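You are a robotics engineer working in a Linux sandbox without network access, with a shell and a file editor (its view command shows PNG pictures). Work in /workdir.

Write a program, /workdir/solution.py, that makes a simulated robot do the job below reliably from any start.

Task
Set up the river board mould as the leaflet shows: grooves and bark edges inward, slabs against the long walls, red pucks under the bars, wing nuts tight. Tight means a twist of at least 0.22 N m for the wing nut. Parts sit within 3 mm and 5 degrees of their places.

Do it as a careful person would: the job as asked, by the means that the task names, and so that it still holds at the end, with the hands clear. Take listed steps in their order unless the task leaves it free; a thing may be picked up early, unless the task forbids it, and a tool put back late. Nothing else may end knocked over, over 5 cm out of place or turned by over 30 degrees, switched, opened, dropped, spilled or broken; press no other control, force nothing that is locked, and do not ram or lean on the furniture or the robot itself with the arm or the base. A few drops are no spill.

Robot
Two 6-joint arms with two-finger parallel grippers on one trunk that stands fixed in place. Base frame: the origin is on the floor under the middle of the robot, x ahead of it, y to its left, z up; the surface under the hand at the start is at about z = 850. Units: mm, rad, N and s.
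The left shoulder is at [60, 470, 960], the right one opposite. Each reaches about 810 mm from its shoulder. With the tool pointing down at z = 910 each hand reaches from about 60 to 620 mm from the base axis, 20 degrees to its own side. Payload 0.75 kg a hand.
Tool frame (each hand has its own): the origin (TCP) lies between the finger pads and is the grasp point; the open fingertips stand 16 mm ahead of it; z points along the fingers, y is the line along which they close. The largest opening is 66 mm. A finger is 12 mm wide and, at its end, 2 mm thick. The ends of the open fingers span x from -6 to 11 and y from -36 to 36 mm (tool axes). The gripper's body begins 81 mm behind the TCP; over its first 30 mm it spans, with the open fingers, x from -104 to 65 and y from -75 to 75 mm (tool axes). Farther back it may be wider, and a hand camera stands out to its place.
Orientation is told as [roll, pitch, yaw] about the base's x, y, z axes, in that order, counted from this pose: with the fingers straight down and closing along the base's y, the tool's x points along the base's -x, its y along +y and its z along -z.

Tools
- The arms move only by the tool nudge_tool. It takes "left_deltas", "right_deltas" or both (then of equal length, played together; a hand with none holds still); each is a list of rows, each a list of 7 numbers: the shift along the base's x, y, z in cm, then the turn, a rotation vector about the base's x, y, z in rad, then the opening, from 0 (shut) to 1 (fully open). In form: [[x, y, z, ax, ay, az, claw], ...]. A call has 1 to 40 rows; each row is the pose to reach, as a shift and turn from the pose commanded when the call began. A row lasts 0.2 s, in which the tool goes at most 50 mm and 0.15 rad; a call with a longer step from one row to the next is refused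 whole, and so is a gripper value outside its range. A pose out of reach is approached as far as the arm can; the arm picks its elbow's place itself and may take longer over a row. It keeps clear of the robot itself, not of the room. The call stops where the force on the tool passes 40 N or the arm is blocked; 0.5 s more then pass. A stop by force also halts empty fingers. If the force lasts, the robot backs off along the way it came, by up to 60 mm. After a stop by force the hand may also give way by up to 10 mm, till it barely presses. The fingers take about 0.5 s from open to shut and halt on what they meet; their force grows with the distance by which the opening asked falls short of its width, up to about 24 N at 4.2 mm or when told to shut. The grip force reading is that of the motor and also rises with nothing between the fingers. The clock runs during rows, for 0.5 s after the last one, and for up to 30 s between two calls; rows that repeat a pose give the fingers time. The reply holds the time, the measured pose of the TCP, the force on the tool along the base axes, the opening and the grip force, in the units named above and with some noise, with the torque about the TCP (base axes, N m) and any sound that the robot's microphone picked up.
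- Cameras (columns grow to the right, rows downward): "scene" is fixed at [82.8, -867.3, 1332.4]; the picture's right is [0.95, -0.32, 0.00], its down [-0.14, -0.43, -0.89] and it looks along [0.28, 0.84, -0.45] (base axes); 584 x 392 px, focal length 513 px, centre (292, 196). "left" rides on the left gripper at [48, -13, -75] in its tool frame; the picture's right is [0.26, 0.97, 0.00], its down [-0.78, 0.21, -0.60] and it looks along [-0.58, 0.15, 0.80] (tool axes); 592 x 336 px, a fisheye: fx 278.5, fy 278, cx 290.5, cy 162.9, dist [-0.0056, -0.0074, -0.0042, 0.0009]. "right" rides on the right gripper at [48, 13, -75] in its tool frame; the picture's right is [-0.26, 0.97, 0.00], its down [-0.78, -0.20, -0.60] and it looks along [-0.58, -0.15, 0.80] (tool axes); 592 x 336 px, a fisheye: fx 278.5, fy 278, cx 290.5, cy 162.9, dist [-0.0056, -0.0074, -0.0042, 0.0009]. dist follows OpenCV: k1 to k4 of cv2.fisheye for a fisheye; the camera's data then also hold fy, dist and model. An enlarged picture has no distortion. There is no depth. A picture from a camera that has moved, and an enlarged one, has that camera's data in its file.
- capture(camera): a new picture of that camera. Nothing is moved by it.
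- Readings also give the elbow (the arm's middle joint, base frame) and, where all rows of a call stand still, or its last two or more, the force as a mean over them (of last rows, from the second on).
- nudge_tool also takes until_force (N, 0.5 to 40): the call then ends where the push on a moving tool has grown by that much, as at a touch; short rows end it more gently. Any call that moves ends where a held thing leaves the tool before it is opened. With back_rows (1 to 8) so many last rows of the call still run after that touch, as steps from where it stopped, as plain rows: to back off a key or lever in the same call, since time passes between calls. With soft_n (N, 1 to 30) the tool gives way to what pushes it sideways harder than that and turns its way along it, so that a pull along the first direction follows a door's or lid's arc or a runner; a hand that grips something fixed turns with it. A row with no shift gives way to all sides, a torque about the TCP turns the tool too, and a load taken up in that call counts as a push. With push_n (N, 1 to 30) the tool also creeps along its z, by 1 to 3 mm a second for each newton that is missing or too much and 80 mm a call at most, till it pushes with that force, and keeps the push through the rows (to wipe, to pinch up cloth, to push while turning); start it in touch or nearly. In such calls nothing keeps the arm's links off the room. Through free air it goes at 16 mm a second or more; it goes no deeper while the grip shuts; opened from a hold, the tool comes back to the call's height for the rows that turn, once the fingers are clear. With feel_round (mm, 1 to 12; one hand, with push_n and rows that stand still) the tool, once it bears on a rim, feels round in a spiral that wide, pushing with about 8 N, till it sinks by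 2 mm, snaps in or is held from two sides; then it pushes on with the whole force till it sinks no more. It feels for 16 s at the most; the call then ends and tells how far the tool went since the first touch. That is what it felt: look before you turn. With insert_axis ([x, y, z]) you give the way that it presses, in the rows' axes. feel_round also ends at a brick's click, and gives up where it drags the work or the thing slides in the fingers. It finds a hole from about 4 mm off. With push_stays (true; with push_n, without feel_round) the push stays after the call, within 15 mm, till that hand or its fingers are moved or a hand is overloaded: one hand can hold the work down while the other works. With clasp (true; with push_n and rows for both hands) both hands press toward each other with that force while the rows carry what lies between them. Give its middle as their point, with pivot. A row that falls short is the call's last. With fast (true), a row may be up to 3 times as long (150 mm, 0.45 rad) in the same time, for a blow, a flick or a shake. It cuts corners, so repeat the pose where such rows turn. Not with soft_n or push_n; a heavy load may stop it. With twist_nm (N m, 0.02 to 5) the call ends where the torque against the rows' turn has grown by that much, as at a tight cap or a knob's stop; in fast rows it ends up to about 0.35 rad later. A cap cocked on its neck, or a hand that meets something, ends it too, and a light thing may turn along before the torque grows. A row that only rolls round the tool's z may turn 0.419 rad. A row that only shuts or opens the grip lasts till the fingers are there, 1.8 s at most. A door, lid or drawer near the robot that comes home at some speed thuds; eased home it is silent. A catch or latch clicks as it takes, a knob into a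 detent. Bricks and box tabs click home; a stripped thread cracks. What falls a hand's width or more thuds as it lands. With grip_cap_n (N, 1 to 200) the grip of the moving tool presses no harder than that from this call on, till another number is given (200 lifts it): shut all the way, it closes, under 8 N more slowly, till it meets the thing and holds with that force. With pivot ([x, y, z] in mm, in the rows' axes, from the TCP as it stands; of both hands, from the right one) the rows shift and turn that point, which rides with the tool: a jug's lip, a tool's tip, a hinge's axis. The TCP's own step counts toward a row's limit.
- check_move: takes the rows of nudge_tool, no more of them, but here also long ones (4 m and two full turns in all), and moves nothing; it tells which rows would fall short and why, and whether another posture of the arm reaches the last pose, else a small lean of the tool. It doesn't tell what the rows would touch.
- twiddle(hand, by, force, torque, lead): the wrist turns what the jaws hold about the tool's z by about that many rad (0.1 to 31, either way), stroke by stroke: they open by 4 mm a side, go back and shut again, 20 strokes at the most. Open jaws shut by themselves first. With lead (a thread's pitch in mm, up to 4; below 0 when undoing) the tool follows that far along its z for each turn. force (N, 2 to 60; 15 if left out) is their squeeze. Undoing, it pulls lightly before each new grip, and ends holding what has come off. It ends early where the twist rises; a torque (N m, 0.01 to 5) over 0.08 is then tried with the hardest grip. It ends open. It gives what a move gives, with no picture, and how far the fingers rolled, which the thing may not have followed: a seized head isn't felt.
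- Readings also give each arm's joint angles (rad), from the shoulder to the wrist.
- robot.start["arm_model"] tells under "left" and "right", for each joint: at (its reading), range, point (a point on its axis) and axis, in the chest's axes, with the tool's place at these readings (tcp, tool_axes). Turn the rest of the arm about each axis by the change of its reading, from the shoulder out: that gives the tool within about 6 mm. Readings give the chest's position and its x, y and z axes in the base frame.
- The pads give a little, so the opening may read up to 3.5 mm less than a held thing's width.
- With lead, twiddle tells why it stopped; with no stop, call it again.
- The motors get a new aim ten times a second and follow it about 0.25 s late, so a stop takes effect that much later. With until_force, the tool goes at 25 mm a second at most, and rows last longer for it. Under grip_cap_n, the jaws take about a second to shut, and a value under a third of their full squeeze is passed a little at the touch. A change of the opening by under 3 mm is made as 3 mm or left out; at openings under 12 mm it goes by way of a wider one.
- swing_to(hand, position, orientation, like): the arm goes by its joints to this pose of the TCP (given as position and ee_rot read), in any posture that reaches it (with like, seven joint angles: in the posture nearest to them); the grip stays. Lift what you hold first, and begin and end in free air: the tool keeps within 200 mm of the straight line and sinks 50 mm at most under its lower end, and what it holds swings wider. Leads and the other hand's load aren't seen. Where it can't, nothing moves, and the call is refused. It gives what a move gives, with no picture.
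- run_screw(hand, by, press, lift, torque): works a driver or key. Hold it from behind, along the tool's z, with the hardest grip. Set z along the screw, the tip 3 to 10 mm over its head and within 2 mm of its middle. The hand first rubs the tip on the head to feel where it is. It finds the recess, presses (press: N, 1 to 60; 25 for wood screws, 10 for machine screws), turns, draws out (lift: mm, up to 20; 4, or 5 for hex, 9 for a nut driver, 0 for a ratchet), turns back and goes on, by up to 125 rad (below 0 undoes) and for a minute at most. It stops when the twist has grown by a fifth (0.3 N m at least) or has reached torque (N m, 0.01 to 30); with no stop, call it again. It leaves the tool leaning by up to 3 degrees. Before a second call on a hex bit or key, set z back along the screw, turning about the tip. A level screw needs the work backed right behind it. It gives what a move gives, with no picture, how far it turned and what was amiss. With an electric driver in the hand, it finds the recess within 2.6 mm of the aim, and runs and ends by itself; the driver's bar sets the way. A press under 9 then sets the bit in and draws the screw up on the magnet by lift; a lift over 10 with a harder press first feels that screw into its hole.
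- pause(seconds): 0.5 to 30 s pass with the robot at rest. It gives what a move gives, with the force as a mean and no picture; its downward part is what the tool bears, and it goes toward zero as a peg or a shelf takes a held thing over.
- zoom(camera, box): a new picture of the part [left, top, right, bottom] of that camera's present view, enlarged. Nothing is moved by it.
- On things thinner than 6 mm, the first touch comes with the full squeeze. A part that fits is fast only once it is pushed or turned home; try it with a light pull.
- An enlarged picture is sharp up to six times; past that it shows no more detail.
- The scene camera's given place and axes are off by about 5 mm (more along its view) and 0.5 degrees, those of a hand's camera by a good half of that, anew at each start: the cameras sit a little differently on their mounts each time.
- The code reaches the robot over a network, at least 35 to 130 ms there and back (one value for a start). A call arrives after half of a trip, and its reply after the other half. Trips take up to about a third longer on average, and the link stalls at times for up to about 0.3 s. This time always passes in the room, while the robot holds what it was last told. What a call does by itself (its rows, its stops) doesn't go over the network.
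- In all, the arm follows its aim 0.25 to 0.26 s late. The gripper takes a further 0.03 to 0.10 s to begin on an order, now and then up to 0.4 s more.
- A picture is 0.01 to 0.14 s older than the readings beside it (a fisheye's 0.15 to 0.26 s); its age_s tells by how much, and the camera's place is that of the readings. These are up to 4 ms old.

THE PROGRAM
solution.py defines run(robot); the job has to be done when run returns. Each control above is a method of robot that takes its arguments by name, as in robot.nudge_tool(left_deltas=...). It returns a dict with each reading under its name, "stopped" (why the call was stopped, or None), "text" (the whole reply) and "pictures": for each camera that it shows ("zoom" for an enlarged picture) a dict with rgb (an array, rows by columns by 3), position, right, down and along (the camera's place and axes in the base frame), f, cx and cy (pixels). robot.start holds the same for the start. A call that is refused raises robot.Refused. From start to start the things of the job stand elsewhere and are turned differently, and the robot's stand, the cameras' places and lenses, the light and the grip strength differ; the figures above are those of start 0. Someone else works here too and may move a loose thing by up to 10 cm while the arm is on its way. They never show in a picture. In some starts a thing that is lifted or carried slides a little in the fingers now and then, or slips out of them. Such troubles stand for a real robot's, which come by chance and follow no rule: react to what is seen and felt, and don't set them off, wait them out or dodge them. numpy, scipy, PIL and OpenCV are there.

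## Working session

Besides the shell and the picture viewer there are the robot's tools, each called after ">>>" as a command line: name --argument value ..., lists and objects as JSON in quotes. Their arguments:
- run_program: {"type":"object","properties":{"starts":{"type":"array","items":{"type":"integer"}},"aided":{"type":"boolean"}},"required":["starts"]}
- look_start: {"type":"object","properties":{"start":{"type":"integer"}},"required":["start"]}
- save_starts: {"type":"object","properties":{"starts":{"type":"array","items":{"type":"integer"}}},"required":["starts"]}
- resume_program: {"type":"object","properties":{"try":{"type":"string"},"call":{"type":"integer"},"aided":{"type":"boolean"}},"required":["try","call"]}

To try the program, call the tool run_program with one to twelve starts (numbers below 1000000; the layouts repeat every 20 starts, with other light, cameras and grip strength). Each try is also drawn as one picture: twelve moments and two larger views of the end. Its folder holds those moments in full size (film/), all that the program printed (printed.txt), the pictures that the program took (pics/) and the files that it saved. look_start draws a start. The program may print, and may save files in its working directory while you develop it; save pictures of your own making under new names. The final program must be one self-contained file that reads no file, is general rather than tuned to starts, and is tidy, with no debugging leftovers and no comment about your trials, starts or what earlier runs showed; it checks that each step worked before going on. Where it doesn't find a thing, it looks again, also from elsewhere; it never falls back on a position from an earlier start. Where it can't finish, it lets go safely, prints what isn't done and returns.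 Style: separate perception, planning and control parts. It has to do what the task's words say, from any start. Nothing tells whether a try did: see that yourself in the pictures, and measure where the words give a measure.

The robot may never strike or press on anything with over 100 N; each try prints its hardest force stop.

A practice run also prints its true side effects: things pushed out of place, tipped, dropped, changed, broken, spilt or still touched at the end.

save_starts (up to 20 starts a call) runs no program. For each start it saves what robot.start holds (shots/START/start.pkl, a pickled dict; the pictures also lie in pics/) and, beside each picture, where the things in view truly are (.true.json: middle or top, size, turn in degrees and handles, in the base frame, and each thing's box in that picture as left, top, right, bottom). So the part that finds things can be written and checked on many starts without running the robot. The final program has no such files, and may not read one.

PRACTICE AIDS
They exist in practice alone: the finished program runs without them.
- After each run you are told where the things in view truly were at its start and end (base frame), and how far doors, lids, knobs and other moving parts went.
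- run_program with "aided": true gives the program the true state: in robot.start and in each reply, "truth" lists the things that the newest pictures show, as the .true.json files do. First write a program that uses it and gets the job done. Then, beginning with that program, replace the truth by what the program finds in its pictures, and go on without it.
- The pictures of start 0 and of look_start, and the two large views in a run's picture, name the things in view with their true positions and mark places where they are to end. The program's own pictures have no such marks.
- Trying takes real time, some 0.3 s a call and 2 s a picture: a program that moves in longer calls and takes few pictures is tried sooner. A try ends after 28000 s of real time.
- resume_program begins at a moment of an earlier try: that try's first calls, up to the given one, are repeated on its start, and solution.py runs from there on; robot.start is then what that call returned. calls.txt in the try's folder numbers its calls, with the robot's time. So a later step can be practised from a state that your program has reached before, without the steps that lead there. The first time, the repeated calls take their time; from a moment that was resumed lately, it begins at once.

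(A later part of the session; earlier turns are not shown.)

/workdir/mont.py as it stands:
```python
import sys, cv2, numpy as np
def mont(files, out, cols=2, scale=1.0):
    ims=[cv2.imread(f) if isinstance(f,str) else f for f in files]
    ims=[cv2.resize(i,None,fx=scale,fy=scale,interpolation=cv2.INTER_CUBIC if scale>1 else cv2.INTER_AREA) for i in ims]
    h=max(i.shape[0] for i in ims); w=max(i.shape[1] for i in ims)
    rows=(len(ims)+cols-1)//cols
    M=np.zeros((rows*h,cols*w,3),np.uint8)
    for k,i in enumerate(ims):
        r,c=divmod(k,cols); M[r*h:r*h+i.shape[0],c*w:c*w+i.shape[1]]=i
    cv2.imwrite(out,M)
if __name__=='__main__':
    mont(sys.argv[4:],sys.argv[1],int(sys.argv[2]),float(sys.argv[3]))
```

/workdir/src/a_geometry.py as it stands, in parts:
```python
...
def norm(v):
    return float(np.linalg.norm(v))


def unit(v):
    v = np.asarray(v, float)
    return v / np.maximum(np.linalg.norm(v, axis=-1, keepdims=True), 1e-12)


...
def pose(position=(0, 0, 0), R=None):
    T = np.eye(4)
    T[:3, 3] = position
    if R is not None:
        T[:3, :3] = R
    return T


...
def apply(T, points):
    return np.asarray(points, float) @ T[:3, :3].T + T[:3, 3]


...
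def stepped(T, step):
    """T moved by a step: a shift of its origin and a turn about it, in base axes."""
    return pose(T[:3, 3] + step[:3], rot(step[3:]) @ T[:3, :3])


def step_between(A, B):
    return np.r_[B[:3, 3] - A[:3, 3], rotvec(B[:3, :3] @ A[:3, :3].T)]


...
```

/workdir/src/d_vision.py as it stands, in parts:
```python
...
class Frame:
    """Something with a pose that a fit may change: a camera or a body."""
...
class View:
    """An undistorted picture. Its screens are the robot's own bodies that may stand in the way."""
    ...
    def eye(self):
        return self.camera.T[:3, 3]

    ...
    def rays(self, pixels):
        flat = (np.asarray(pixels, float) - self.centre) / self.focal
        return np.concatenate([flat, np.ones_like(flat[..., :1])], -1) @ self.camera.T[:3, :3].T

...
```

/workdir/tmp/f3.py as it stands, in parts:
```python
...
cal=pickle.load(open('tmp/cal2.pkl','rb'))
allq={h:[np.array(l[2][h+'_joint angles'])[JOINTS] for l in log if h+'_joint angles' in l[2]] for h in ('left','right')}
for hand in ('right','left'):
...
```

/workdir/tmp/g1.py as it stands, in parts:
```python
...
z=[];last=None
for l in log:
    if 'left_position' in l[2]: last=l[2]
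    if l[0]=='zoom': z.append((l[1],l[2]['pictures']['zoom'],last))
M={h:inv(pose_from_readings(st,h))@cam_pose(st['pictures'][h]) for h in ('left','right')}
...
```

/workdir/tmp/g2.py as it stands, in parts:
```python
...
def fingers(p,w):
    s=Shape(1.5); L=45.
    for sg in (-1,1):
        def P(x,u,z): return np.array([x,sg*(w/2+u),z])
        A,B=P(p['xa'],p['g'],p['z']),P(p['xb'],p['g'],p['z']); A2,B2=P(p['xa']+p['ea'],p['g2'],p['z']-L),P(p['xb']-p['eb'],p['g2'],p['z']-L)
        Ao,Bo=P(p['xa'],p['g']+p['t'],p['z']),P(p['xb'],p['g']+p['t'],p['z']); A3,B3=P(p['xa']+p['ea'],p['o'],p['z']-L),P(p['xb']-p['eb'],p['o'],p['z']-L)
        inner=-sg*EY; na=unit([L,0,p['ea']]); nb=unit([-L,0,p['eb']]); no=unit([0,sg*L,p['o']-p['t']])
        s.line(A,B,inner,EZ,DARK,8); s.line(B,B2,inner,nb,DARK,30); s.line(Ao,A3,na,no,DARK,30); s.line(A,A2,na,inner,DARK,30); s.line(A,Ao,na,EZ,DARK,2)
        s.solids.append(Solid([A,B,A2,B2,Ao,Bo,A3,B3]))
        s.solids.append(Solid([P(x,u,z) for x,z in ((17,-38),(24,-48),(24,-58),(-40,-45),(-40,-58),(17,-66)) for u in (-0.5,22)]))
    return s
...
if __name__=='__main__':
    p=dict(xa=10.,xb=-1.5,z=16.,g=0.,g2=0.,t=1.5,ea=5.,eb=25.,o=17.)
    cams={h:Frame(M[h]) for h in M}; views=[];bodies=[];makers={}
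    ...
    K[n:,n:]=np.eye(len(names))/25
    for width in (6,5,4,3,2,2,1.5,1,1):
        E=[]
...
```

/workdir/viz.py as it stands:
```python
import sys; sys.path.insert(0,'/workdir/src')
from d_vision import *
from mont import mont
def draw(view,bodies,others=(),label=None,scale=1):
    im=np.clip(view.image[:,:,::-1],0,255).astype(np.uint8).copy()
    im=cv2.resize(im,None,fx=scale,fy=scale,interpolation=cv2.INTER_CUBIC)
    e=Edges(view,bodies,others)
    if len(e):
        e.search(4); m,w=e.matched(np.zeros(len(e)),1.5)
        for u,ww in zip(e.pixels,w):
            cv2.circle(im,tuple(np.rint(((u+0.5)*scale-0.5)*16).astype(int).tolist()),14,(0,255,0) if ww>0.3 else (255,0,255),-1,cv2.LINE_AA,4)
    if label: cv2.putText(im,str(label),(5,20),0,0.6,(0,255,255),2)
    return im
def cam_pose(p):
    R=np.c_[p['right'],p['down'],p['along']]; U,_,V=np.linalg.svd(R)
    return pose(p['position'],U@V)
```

View /workdir/tmp/a.png

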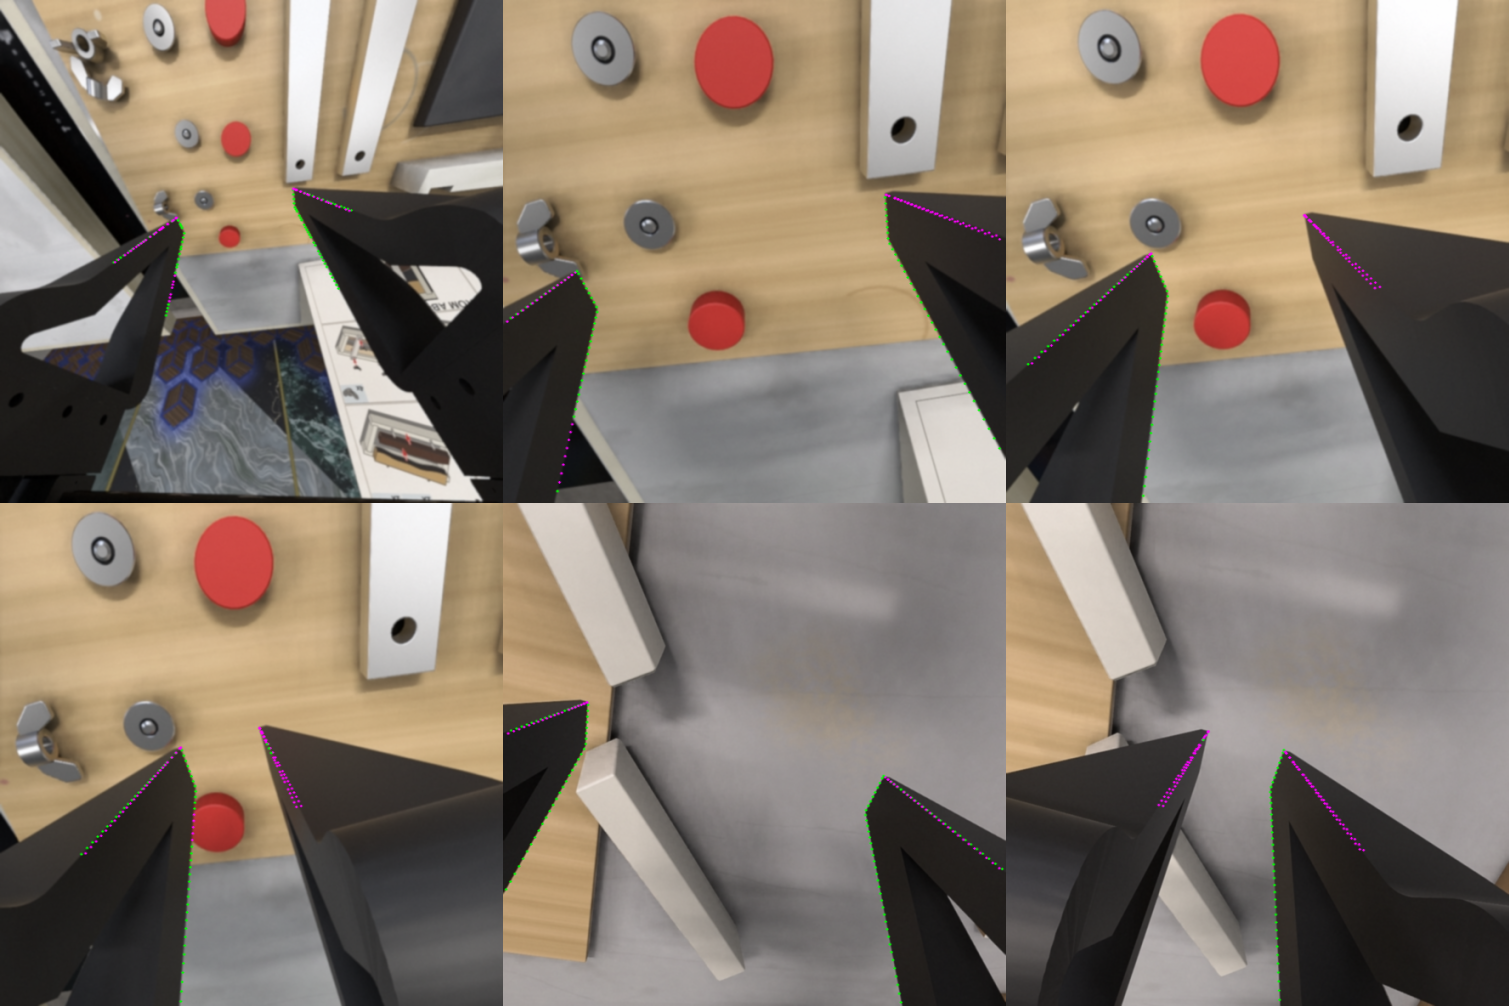

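```bash
cd /workdir; cat > tmp/g3.py <<'E'
import sys; sys.path.insert(0,'/workdir'); sys.path.insert(0,'/workdir/tmp')
from g1 import *
C=stepped(M['right'],np.array([-3.04,1.74,4.57,-.002,-.003,.001]))
def plane(i,sg,a,b):
    v=View(z[i][1],Frame(C)); w=z[i][2]['right_width']; n=unit(np.cross(v.rays(a),v.rays(b)))
    e=v.eye*[1,sg,1]-[0,w/2,0]; n=n*[1,sg,1]; return n,n@e
def line(name,L):
    P=[plane(*l) for l in L]; N=np.array([p[0] for p in P]); d=np.array([p[1] for p in P])
    for zz in (16,0,-29): 
        x=np.linalg.lstsq(N[:,:2],d-N[:,2]*zz,rcond=None)[0]; print(name,zz,x,N[:,:2]@x+N[:,2]*zz-d)
line('outer',[(5,1,(452,228),(591,231)),(5,-1,(87,319),(0,365)),(11,-1,(213,287),(0,400)),(11,1,(308,262),(591,333))])
line('innerA',[(5,-1,(87,319),(0,379)),(11,-1,(213,287),(96,413)),(11,1,(308,265),(375,405)),(5,1,(452,230),(591,322))])
line('innerB',[(5,-1,(111,363),(64,590)),(11,-1,(229,335),(214,590)),(5,1,(454,282),(591,538)),(9,1,(360,305),(462,590))])
E
python3 tmp/g3.py
```

```text
outer 16 [8.69 1.84] [-0.01  0.01 -0.02  0.  ]
outer 0 [12.46  7.74] [ 0.1   0.43 -0.38 -0.04]
outer -29 [19.3  18.44] [ 0.29  1.19 -1.03 -0.12]
innerA 16 [8.9  0.33] [-0.07  0.03  0.05 -0.07]
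innerA 0 [11.91  1.51] [-0.38 -0.27  0.41 -0.94]
innerA -29 [17.37  3.65] [-0.93 -0.81  1.08 -2.5 ]
innerB 16 [-0.73 -0.09] [ 0.13 -0.11  0.16 -0.15]
innerB 0 [-6.54  1.36] [ 0.17 -0.08  0.27 -0.19]
innerB -29 [-17.07   3.99] [ 0.23 -0.03  0.46 -0.27]
```

```bash
cd /workdir; sed -i "s/p=dict(xa=10.,xb=-1.5,z=16.,g=0.,g2=0.,t=1.5,ea=5.,eb=25.,o=17.)/p=dict(xa=9.,xb=-1,z=16.,g=0.,g2=4.3,t=1.7,ea=8.5,eb=16.3,o=19.5)/; s/for width in (6,5,4,3,2,2,1.5,1,1)/for width in (4,3,2,2,1.5,1,1,1)/; s/for x,z in ((17,-38),(24,-48),(24,-58),(-40,-45),(-40,-58),(17,-66)) for u in (-0.5,22)/for x,z in ((19,-38),(25,-48),(25,-58),(-20,-38),(-28,-58),(17,-66)) for u in (5.5,24)/" tmp/g2.py; python3 tmp/g2.py
```

```text
4 0.566 xa=8.94 xb=-1.14 z=15.64 g=-0.16 g2=4.35 t=1.84 ea=8.85 eb=16.26 o=21.50
3 0.563 xa=8.82 xb=-1.29 z=15.97 g=-0.11 g2=4.37 t=1.86 ea=8.87 eb=16.18 o=21.62
2 0.559 xa=8.78 xb=-1.31 z=16.03 g=-0.11 g2=4.34 t=1.89 ea=8.91 eb=16.11 o=21.56
2 0.561 xa=8.78 xb=-1.31 z=16.04 g=-0.12 g2=4.34 t=1.89 ea=8.91 eb=16.10 o=21.56
1.5 0.554 xa=8.79 xb=-1.29 z=16.00 g=-0.13 g2=4.31 t=1.91 ea=8.92 eb=16.07 o=21.54
1 0.539 xa=8.80 xb=-1.26 z=15.95 g=-0.15 g2=4.30 t=1.95 ea=8.92 eb=16.09 o=21.56
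1 0.539 xa=8.80 xb=-1.25 z=15.95 g=-0.15 g2=4.30 t=1.96 ea=8.93 eb=16.09 o=21.56
1 0.539 xa=8.80 xb=-1.26 z=15.95 g=-0.15 g2=4.30 t=1.96 ea=8.93 eb=16.09 o=21.56
sd [0.33 0.34 0.38 0.07 0.09 0.15 0.11 0.28 0.26]
[[-3.47  2.14  4.56  0.01 -0.2   0.28]
 [-0.3   1.98  0.65  0.06 -0.07 -0.05]
 [-0.35  1.95  0.55 -0.01 -0.05 -0.04]
 [-2.09  1.01  0.06  0.02 -0.14 -0.13]]
[ 0.    0.3   0.   -0.02  0.    0.06] [2.37 1.78 2.14 0.11 0.1  0.14]
```

View /workdir/tmp/a.png

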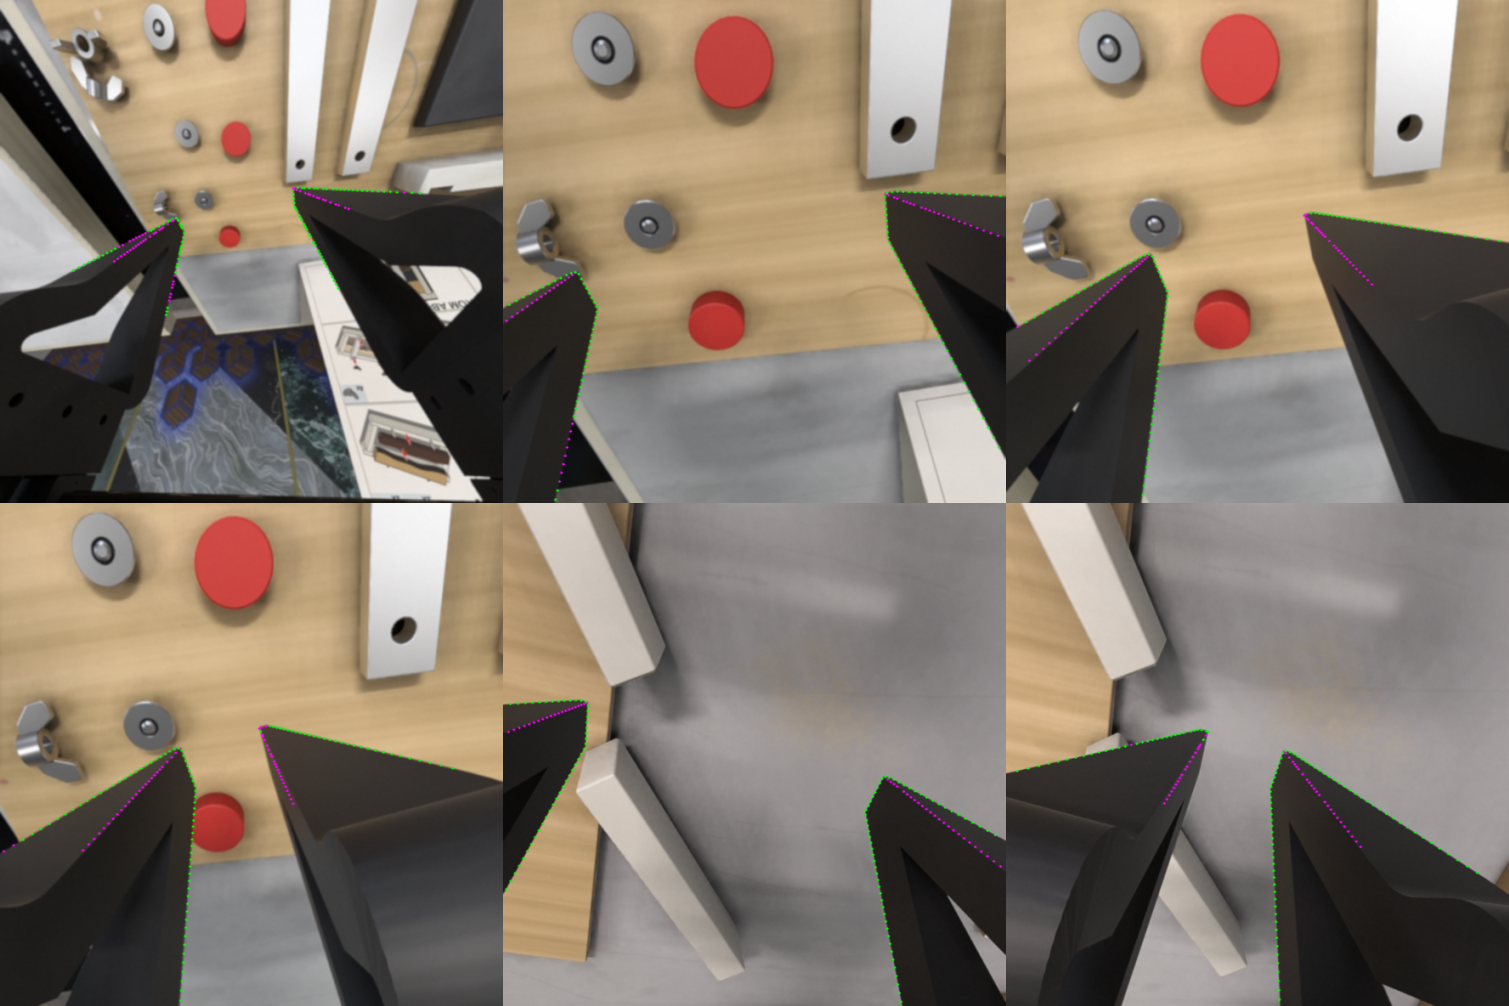

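```bash
cd /workdir; python3 - <<'E'
import sys; sys.path.insert(0,'/workdir/src')
from e_arm import *
import pickle
o=pickle.load(open('runs/009_start0/sysid.pkl','rb')); n=len(o)//2
for part in (o[:n],o[n:]):
    q0=part[0][1][0]; print(np.round(q0,2))
    for x in part[41:64]:
        print('%-8s %5.1f'%(x[0],x[4]),'%4.0f'%((x[1][-1]-q0)[0]*1000),' '.join('%4.0f'%v for v in (x[2]-x[1][-1])*1000))
part=o[n:]
for x in part[:41]: print('%5.0f'%((x[1][-1]-q0)[0]*1000),' '.join('%4.0f'%v for v in (x[2]-q0)*1000))
E
```

```text
[ 0.85  0.47  1.08 -0.11  1.42  0.56]
step      40.3   40   -4  -26   24    0  -18   -6
step      41.2    0   -2   16   34   11    4   -1
hold      42.0    0   -4   16   26    9    4   -5
hold      43.6    0   -4   14   24    9    2   -5
hold      46.0    0   -4   14   24    9   -1   -5
step      46.9  -40   -4   25   18   16    9   -5
step      47.7    0   -7  -14    5    4  -13  -10
hold      48.6    0   -7  -14   12    6  -13  -10
hold      50.2    0   -7  -14   12    6  -13  -10
hold      52.6    0   -7  -12   13    6  -12  -10
step      53.5   40   -9  -17    3    4   -8  -15
step      54.4    0   -4   21    6   12    9  -10
hold      55.2    0   -6   21    5    9    6  -12
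hold      56.8    0   -6   21    5    9    6  -12
hold      59.2    0   -6   19    3    9    6  -12
off       60.3    0   -9   19   17   11   -8  -13
deg1_10   63.1    0    0   19   15    7   -6   -6
off       64.1    0    3   19   -1    0    2  -10
deg1_10   67.0    0   -4   18   22    7  -13   -6
off       68.1    0   -7   16    5    2    1   -5
deg1_10   70.9    0   -2   12   19    4  -10   -5
off       72.0    0   -4    5   24   11    4   -1
deg1_10   74.8    0   -2    5   24    6  -13   -5
[ 0.62 -0.15  2.08  0.    1.21  0.61]
step     157.2   40   -6  -26   -4    2    6   -8
step     158.0    0    1    2   15    9   18   -1
hold     158.8    0   -1    2   11    5   18   -3
hold     160.5    0   -2    2   10    5   16   -5
hold     162.9    0   -2   -0    8    5   16   -5
step     163.8  -40   -1   -0   18   10   14   -3
step     164.6    0  -15  -36    4    2    2  -19
hold     165.4    0  -11  -31    6    3    7  -15
hold     167.0    0  -11  -31    6    3    7  -15
hold     169.5    0  -11  -31    8    3    7  -15
step     170.4   40   -6  -33   -6   -2   14   -3
step     171.4    0   -1    7   10   12   16   -8
hold     172.2    0   -1    5   10    7   12   -8
hold     173.8    0   -1    4    8    7   12   -8
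hold     176.3    0   -1    4    6    7   11   -8
off      177.5    0  -11  -16   15   12   11  -10
deg1_10  180.3    0   -6  -14    1    5    9   -5
off      181.4    0   -8  -16    6    7    4   -1
deg1_10  184.3    0   -9  -16   11    5    5  -12
off      185.3    0   -6   -7   22   -0   -7   -1
deg1_10  188.1    0   -6   -7   10    3    2   -5
off      189.3    0   -9   -3   18   12    5  -15
deg1_10  192.1    0   -2   -5   13    2   -1   -3
    0    5   -5    3    2   16   -0
    3    5   -5    3    2   16   -0
    6    5   -5    8    9   16    4
    9    5   -7   10   12   16   -0
   12   10   -5   15   12   18    6
   15   13   -5   18   16   18    9
   18   13   -5   20   21   25    9
   21   13   -5   24   26   25    7
   24   17   -2   25   26   26   20
   27   24   -0   31   26   26   27
   30   29    2   34   28   30   32
   27   26    4   34   31   33   25
   24   20    4   34   31   35   20
   21   19    4   34   28   35   20
   18   15    4   32   24   28    9
   15   13    4   29   19   28    9
   12   10    4   25   19   23    4
    9    6    4   22   16   23    2
    6    1    4   20   16   18   -3
    3   -1    4   18    9   14   -3
    0   -1    2   15    3   12   -3
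   -3   -6   -3   15    3    5   -8
   -6   -9   -3   10   -2    2  -10
   -9  -11  -10    4   -2   -3  -12
  -12  -15  -10    3   -3   -3  -17
  -15  -16  -10   -3   -7   -3  -17
  -18  -16  -14   -4  -12   -5  -17
  -21  -23  -17   -8  -12  -10  -24
  -24  -25  -19  -10  -16  -12  -26
  -27  -29  -23  -15  -17  -17  -33
  -30  -30  -23  -18  -21  -19  -33
  -27  -30  -26  -20  -23  -21  -31
  -24  -27  -26  -20  -23  -21  -29
  -21  -25  -26  -20  -21  -19  -28
  -18  -20  -26  -18  -14  -14  -24
  -15  -18  -26  -17  -12  -12  -24
  -12  -13  -26  -13   -9   -8  -12
   -9   -9  -26  -10   -9   -7   -8
   -6   -9  -26   -8   -5   -1   -8
   -3   -9  -26   -3   -0   -1   -8
    0   -1  -26   -1    2    7   -0
```

```bash
cd /workdir; python3 tmp/f3.py; python3 - <<'E'
import pickle,numpy as np
st,log=pickle.load(open('/workdir/runs/006_start0/log.pkl','rb'))
print(st['arm_model']['left']['axis'],st['arm_model']['left']['range'])
n=0
for l in log:
    if l[0]=='zoom' and l[1]['camera']=='right':
        p=l[2]['pictures']['zoom']; print({k:v for k,v in p.items() if k!='rgb'}); n+=1
        if n>3: break
print({k:v for k,v in st['pictures']['right'].items() if k!='rgb'})
E
```

```text
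right fk err [0.51 0.64 0.88 0.2  0.1  0.15]
off rms [0.89 0.78 1.05 0.15 0.2  0.12] med [0.7  0.57 0.8  0.09 0.13 0.04]
    [-0.79  0.68 -1.42  0.16  3.12 -0.71 -4.39  0.11  8.24  0.05 -0.08 -0.78]
off+grav rms [0.65 0.91 0.3  0.28 0.13 0.1 ] med [0.41 0.64 0.19 0.13 0.1  0.04]
    [-0.77  1.6  -2.47  0.07  2.99 -0.76 -4.1   0.26  6.88 -0.02 -0.13 -0.71 -0.12  0.24 -0.34  0.35]
off+grav+dir rms [0.63 0.88 0.26 0.27 0.13 0.11] med [0.44 0.69 0.2  0.15 0.06 0.03]
    [-0.79  1.56 -2.93  0.07  3.03 -0.84 -4.27  0.38  6.96 -0.02 -0.13 -0.64 -0.11  0.37 -0.28  0.21 -0.02 -0.02 -0.03  0.02 -0.09 -0.  ]
off+grav+sign+dir+base rms [0.38 0.18 0.19 0.05 0.07 0.04] med [0.21 0.13 0.15 0.03 0.05 0.04]
    [-0.03 -0.09 -0.45  0.    2.98 -0.31 -3.91  0.73  4.61  0.09 -0.2  -0.42  0.    0.07 -0.06  0.09  0.   -0.22 -0.02 -0.02 -0.02 -0.01 -0.02  0.    8.41  0.48
 -1.9 ]
off+grav+scale+base rms [0.37 0.21 0.23 0.04 0.07 0.03] med [0.2  0.17 0.16 0.03 0.04 0.02]
    [ 0.06  0.4  -0.92  0.    3.03 -0.3  -3.86  0.74  4.56  0.09 -0.2  -0.42 -0.09  0.17 -0.23 -0.25 -0.1   0.49 -0.01 -0.16 -0.14 -0.02  8.3   0.3  -1.92]
left fk err [0.41 0.6  0.64 0.12 0.11 0.15]
off rms [0.68 0.71 0.84 0.06 0.11 0.06] med [0.47 0.35 0.61 0.04 0.08 0.06]
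    [ 1.16  0.66 -0.86 -3.61  1.07 -2.2  -2.    1.61  2.87  0.09  0.01  2.19]
off+grav rms [0.69 0.67 0.35 0.09 0.14 0.06] med [0.41 0.45 0.29 0.07 0.12 0.05]
    [ 1.16  1.21 -1.69 -3.59  1.06 -2.25 -1.87  1.62  2.79  0.07 -0.    2.13 -0.09  0.2   0.02  0.04]
off+grav+dir rms [0.64 0.59 0.33 0.11 0.16 0.06] med [0.39 0.35 0.2  0.05 0.09 0.05]
    [ 1.17  1.15 -1.74 -3.64  0.98 -2.25 -1.6   1.58  2.48  0.09  0.03  2.1  -0.06  0.2  -0.34  0.18 -0.03 -0.02  0.03 -0.08 -0.01  0.01]
off+grav+sign+dir+base rms [0.21 0.24 0.29 0.04 0.11 0.04] med [0.15 0.13 0.14 0.03 0.06 0.02]
    [ 1.22 -0.24  0.82 -3.63  0.47 -2.13 -1.22  1.64  0.94  0.12 -0.03  2.19  0.01 -0.15  0.21 -0.   -0.01  0.43  0.   -0.03 -0.   -0.01 -0.01 -0.    4.42 -3.79
 -1.51]
off+grav+scale+base rms [0.18 0.25 0.29 0.05 0.1  0.04] med [0.14 0.15 0.16 0.03 0.04 0.02]
    [ 1.33  0.18  0.87 -3.6   0.79 -2.18 -1.21  1.59  0.88  0.1  -0.03  2.19 -0.04 -0.11  0.14  0.03 -0.18 -0.02 -0.17 -0.04 -0.02  0.01  3.86 -3.45 -0.8 ]
[[0.0, 0.0, -1.0], [0.8732, 0.4873, 0.0], [0.0, 0.0, 0.0], [0.8732, 0.4873, 0.0], [-0.4787, 0.8578, -0.1872], [0.8732, 0.4873, 0.0001], [0.006, -0.011, 0.9999]] [[-3.05433, 3.05433], [-1.81514, 1.22173], [0.0, 0.0], [0.03491, 3.10669], [-3.05433, 3.05433], [-1.8326, 2.19911], [-3.05433, 3.05433]]
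{'position': array([ 417.5, -319.4, 1075.9]), 'right': array([0.2485, 0.9685, 0.0105]), 'down': array([ 0.7779, -0.206 ,  0.5937]), 'along': array([ 0.5772, -0.1394, -0.8046]), 'f': 198.6, 'cx': 280.9, 'cy': 285.5, 'age_s': 0.183}
{'position': array([ 417.5, -319.4, 1075.9]), 'right': array([0.2485, 0.9685, 0.0106]), 'down': array([ 0.7779, -0.206 ,  0.5938]), 'along': array([ 0.5773, -0.1394, -0.8046]), 'f': 525.1, 'cx': 280.4, 'cy': 396.5, 'age_s': 0.183}
{'position': array([ 417.9, -319.9, 1076.2]), 'right': array([0.251 , 0.9679, 0.0099]), 'down': array([ 0.7779, -0.2078,  0.593 ]), 'along': array([ 0.5761, -0.1412, -0.8051]), 'f': 198.6, 'cx': 280.9, 'cy': 285.5, 'age_s': 0.192}
{'position': array([ 417.9, -319.9, 1076.2]), 'right': array([0.2511, 0.9679, 0.0099]), 'down': array([ 0.7779, -0.2079,  0.5931]), 'along': array([ 0.5761, -0.1412, -0.8051]), 'f': 525.1, 'cx': 280.4, 'cy': 396.5, 'age_s': 0.166}
{'position': array([ 258.4, -166.8, 1199. ]), 'right': array([ 0.2545,  0.967 , -0.0104]), 'down': array([ 0.7804, -0.199 ,  0.5929]), 'along': array([ 0.5712, -0.159 , -0.8053]), 'f': 278.5, 'cx': 290.5, 'cy': 162.9, 'fy': 278.0, 'dist': array([-0.0056, -0.0074, -0.0042,  0.0009]), 'model': 'fisheye', 'age_s': 0.177}
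```

```bash
cd /workdir; cat > src/e_arm.py <<'E'
from d_vision import *
# ======================================================================================
# Arm kinematics. Joint angles are told in one convention for both arms: waist, shoulder
# and elbow (positive pitches down), forearm roll, wrist pitch, wrist roll.
# ======================================================================================

JOINTS = [0, 1, 3, 4, 5, 6]
JOINT_AXES = [2, 1, 1, 0, 1, 0]
FLANGE = rot(-EY * np.pi / 2) @ TOOL_DOWN
LEAST_BEND = 0.27


def axis_turns(axis, angles):
    """Rotation matrices about x, y or z (axis 0, 1 or 2) for an array of angles."""
    R = np.zeros((*np.shape(angles), 3, 3))
    i, j = (axis + 1) % 3, (axis + 2) % 3
    R[..., axis, axis] = 1
    R[..., i, i] = R[..., j, j] = np.cos(angles)
    R[..., j, i] = np.sin(angles)
    R[..., i, j] = -R[..., j, i]
    return R


def pose_from_readings(readings, hand):
    return pose(readings[hand + '_position'],
                Rotation.from_euler('xyz', readings[hand + '_ee_rot']).as_matrix() @ TOOL_DOWN)


def pose_from_picture(picture):
    axes = np.c_[picture['right'], picture['down'], picture['along']]
    return pose(picture['position'], Rotation.from_matrix(axes).as_matrix())


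class Chain:
    """An arm as its readings tell it: two links and a spherical wrist."""

    def __init__(self, start, hand):
        model, self.hand = start['arm_model'][hand], hand
        chest = pose(start['chest position'], np.array(start['chest axes']).T)
        points = apply(chest, np.array(model['point'])[JOINTS])
        tool = chest @ pose(model['tcp'], Rotation.from_matrix(np.array(model['tool_axes']).T).as_matrix())
        self.shoulder = points[1]
        self.lengths = [0, norm(points[2] - points[1]), norm(points[4] - points[2]), 0, 0, norm(tool[:3, 3] - points[4])]
        self.home, self.read_home = self.inverse(tool), np.array(model['at'])[JOINTS]
        axes = np.array(model['axis'])[JOINTS] @ chest[:3, :3].T
        self.signs = np.sign((self.frames(self.home)[2] * axes).sum(1))
        self.limits = np.sort(self.converted(np.array(model['range'])[JOINTS].T), 0)
        self.limits[0, 2], self.limits[0, 4] = LEAST_BEND, 0.2

    def converted(self, read):
        return self.home + self.signs * (read - self.read_home)

    def frames(self, angles):
        """The tool's pose, and each joint's point and axis."""
        R, at, points, axes = np.eye(3), np.broadcast_to(self.shoulder, (*angles.shape[:-1], 3)), [], []
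        for i, (axis, length) in enumerate(zip(JOINT_AXES, self.lengths)):
            R = R @ axis_turns(axis, angles[..., i])
            points.append(at)
            axes.append(R[..., axis])
            at = at + R[..., 0] * length
        T = np.tile(np.eye(4), (*angles.shape[:-1], 1, 1))
        T[..., :3, :3], T[..., :3, 3] = R @ FLANGE, at
        return T, np.stack(points, -2), np.stack(axes, -2)

    def forward(self, angles):
        return self.frames(angles)[0]

    def jacobian(self, angles):
        T, points, axes = self.frames(angles)
        return np.c_[np.cross(axes, T[:3, 3] - points), axes].T

    def wrist(self, T):
        """The wrist's place relative to the shoulder."""
        return T[..., :3, 3] - self.lengths[5] * T[..., :3, 2] - self.shoulder

    def inverse(self, T):
        """Joint angles for tool poses. Out of reach the elbow's bend is negative."""
        upper, fore = self.lengths[1:3]
        wrist = self.wrist(T)
        cosine = ((wrist ** 2).sum(-1) - upper ** 2 - fore ** 2) / (2 * upper * fore)
        bend = np.arccos(np.clip(cosine, -1, 1))
        waist = np.arctan2(wrist[..., 1], wrist[..., 0])
        shoulder = -np.arctan2(wrist[..., 2], np.hypot(wrist[..., 0], wrist[..., 1])) \
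            - np.arctan2(fore * np.sin(bend), upper + fore * np.cos(bend))
        R = np.swapaxes(axis_turns(2, waist) @ axis_turns(1, shoulder + bend), -1, -2) @ T[..., :3, :3] @ FLANGE.T
        return np.stack([waist, shoulder, np.where(cosine > 1, 1 - cosine, bend),
                         np.arctan2(R[..., 1, 0], -R[..., 2, 0]), np.arccos(np.clip(R[..., 0, 0], -1, 1)),
                         np.arctan2(R[..., 0, 1], R[..., 0, 2])], -1)

    def room(self, angles):
        """How far the joint nearest to its limit is from it."""
        return np.minimum(angles - self.limits[0], self.limits[1] - angles).min(-1)

    def angles_from(self, readings):
        """The joint angles that agree best with the joint readings and the tool's pose."""
        angles = self.converted(np.array(readings[self.hand + '_joint angles'])[JOINTS])
        weights = np.repeat([1 / 0.1, 1 / 0.001], 3)
        rates = self.jacobian(angles) * weights[:, None]
        misses = step_between(self.forward(angles), pose_from_readings(readings, self.hand)) * weights
        return angles + np.linalg.solve(rates.T @ rates + np.eye(6) / 0.0007 ** 2, rates.T @ misses)
E
python3 - <<'E'
import sys; sys.path.insert(0,'/workdir/src')
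from e_arm import *
import pickle
np.set_printoptions(precision=3,suppress=True,linewidth=160)
st,log=pickle.load(open('/workdir/runs/006_start0/log.pkl','rb'))
for h in ('left','right'):
    ch=Chain(st,h); print(ch.lengths,ch.home,ch.signs,ch.limits)
    E=[]
    for l in log:
        r=l[2]
        if h+'_position' in r:
            q=ch.converted(np.array(r[h+'_joint angles'])[JOINTS]); E.append(np.r_[(ch.inverse(pose_from_readings(r,h))-q)*1000,step_between(ch.forward(ch.angles_from(r)),pose_from_readings(r,h))*[1,1,1,1e3,1e3,1e3]])
    print(np.mean(E,0),'\n',np.std(E,0))
E
```

```text
[0, 305.8517614793153, 300.0569279320176, 0, 0, 199.8157150976869] [-1.062 -1.021  0.833  0.001  1.771 -1.062] [-1.  1.  1. -1.  1. -1.] [[-3.055 -3.19   0.27  -3.054  0.2   -3.055]
 [ 3.054 -0.153  2.911  3.055  2.199  3.053]]
[-0.349  0.077 -0.32  -0.702 -0.197 -0.677  0.011 -0.045  0.002 -0.17   0.032  0.457] 
 [0.65  0.752 0.819 0.942 1.036 1.381 0.034 0.04  0.029 0.557 0.604 0.768]
[0, 305.9047891092913, 299.9829328478539, 0, 0, 199.70986455355686] [ 0.869 -1.266  1.024 -0.001  1.823  0.869] [1. 1. 1. 1. 1. 1.] [[-3.054 -3.19   0.27  -3.055  0.2   -3.053]
 [ 3.055 -0.153  2.911  3.054  2.198  3.055]]
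[-1.106  0.362  0.251  0.588 -0.345 -1.233  0.031 -0.039 -0.021  0.579  0.165  0.455] 
 [0.736 0.792 0.914 0.996 1.261 0.992 0.033 0.039 0.041 0.597 0.701 0.527]
```

```bash
cd /workdir; python3 - <<'E'
import cv2,glob
from mont import mont
f=sorted(glob.glob('runs/005_start0/pics/*zoom.png'))
ims=[cv2.imread(x) for x in f[:7]]
c=[(292,340),(290,270),(270,310),(260,320),(300,290),(320,300),(380,280)]
mont([im[max(0,y-170):y+170,x-170:x+170] for im,(x,y) in zip(ims,c)][:6],'tmp/a.png',3,1.5)
E
```

```text
(no output)
```

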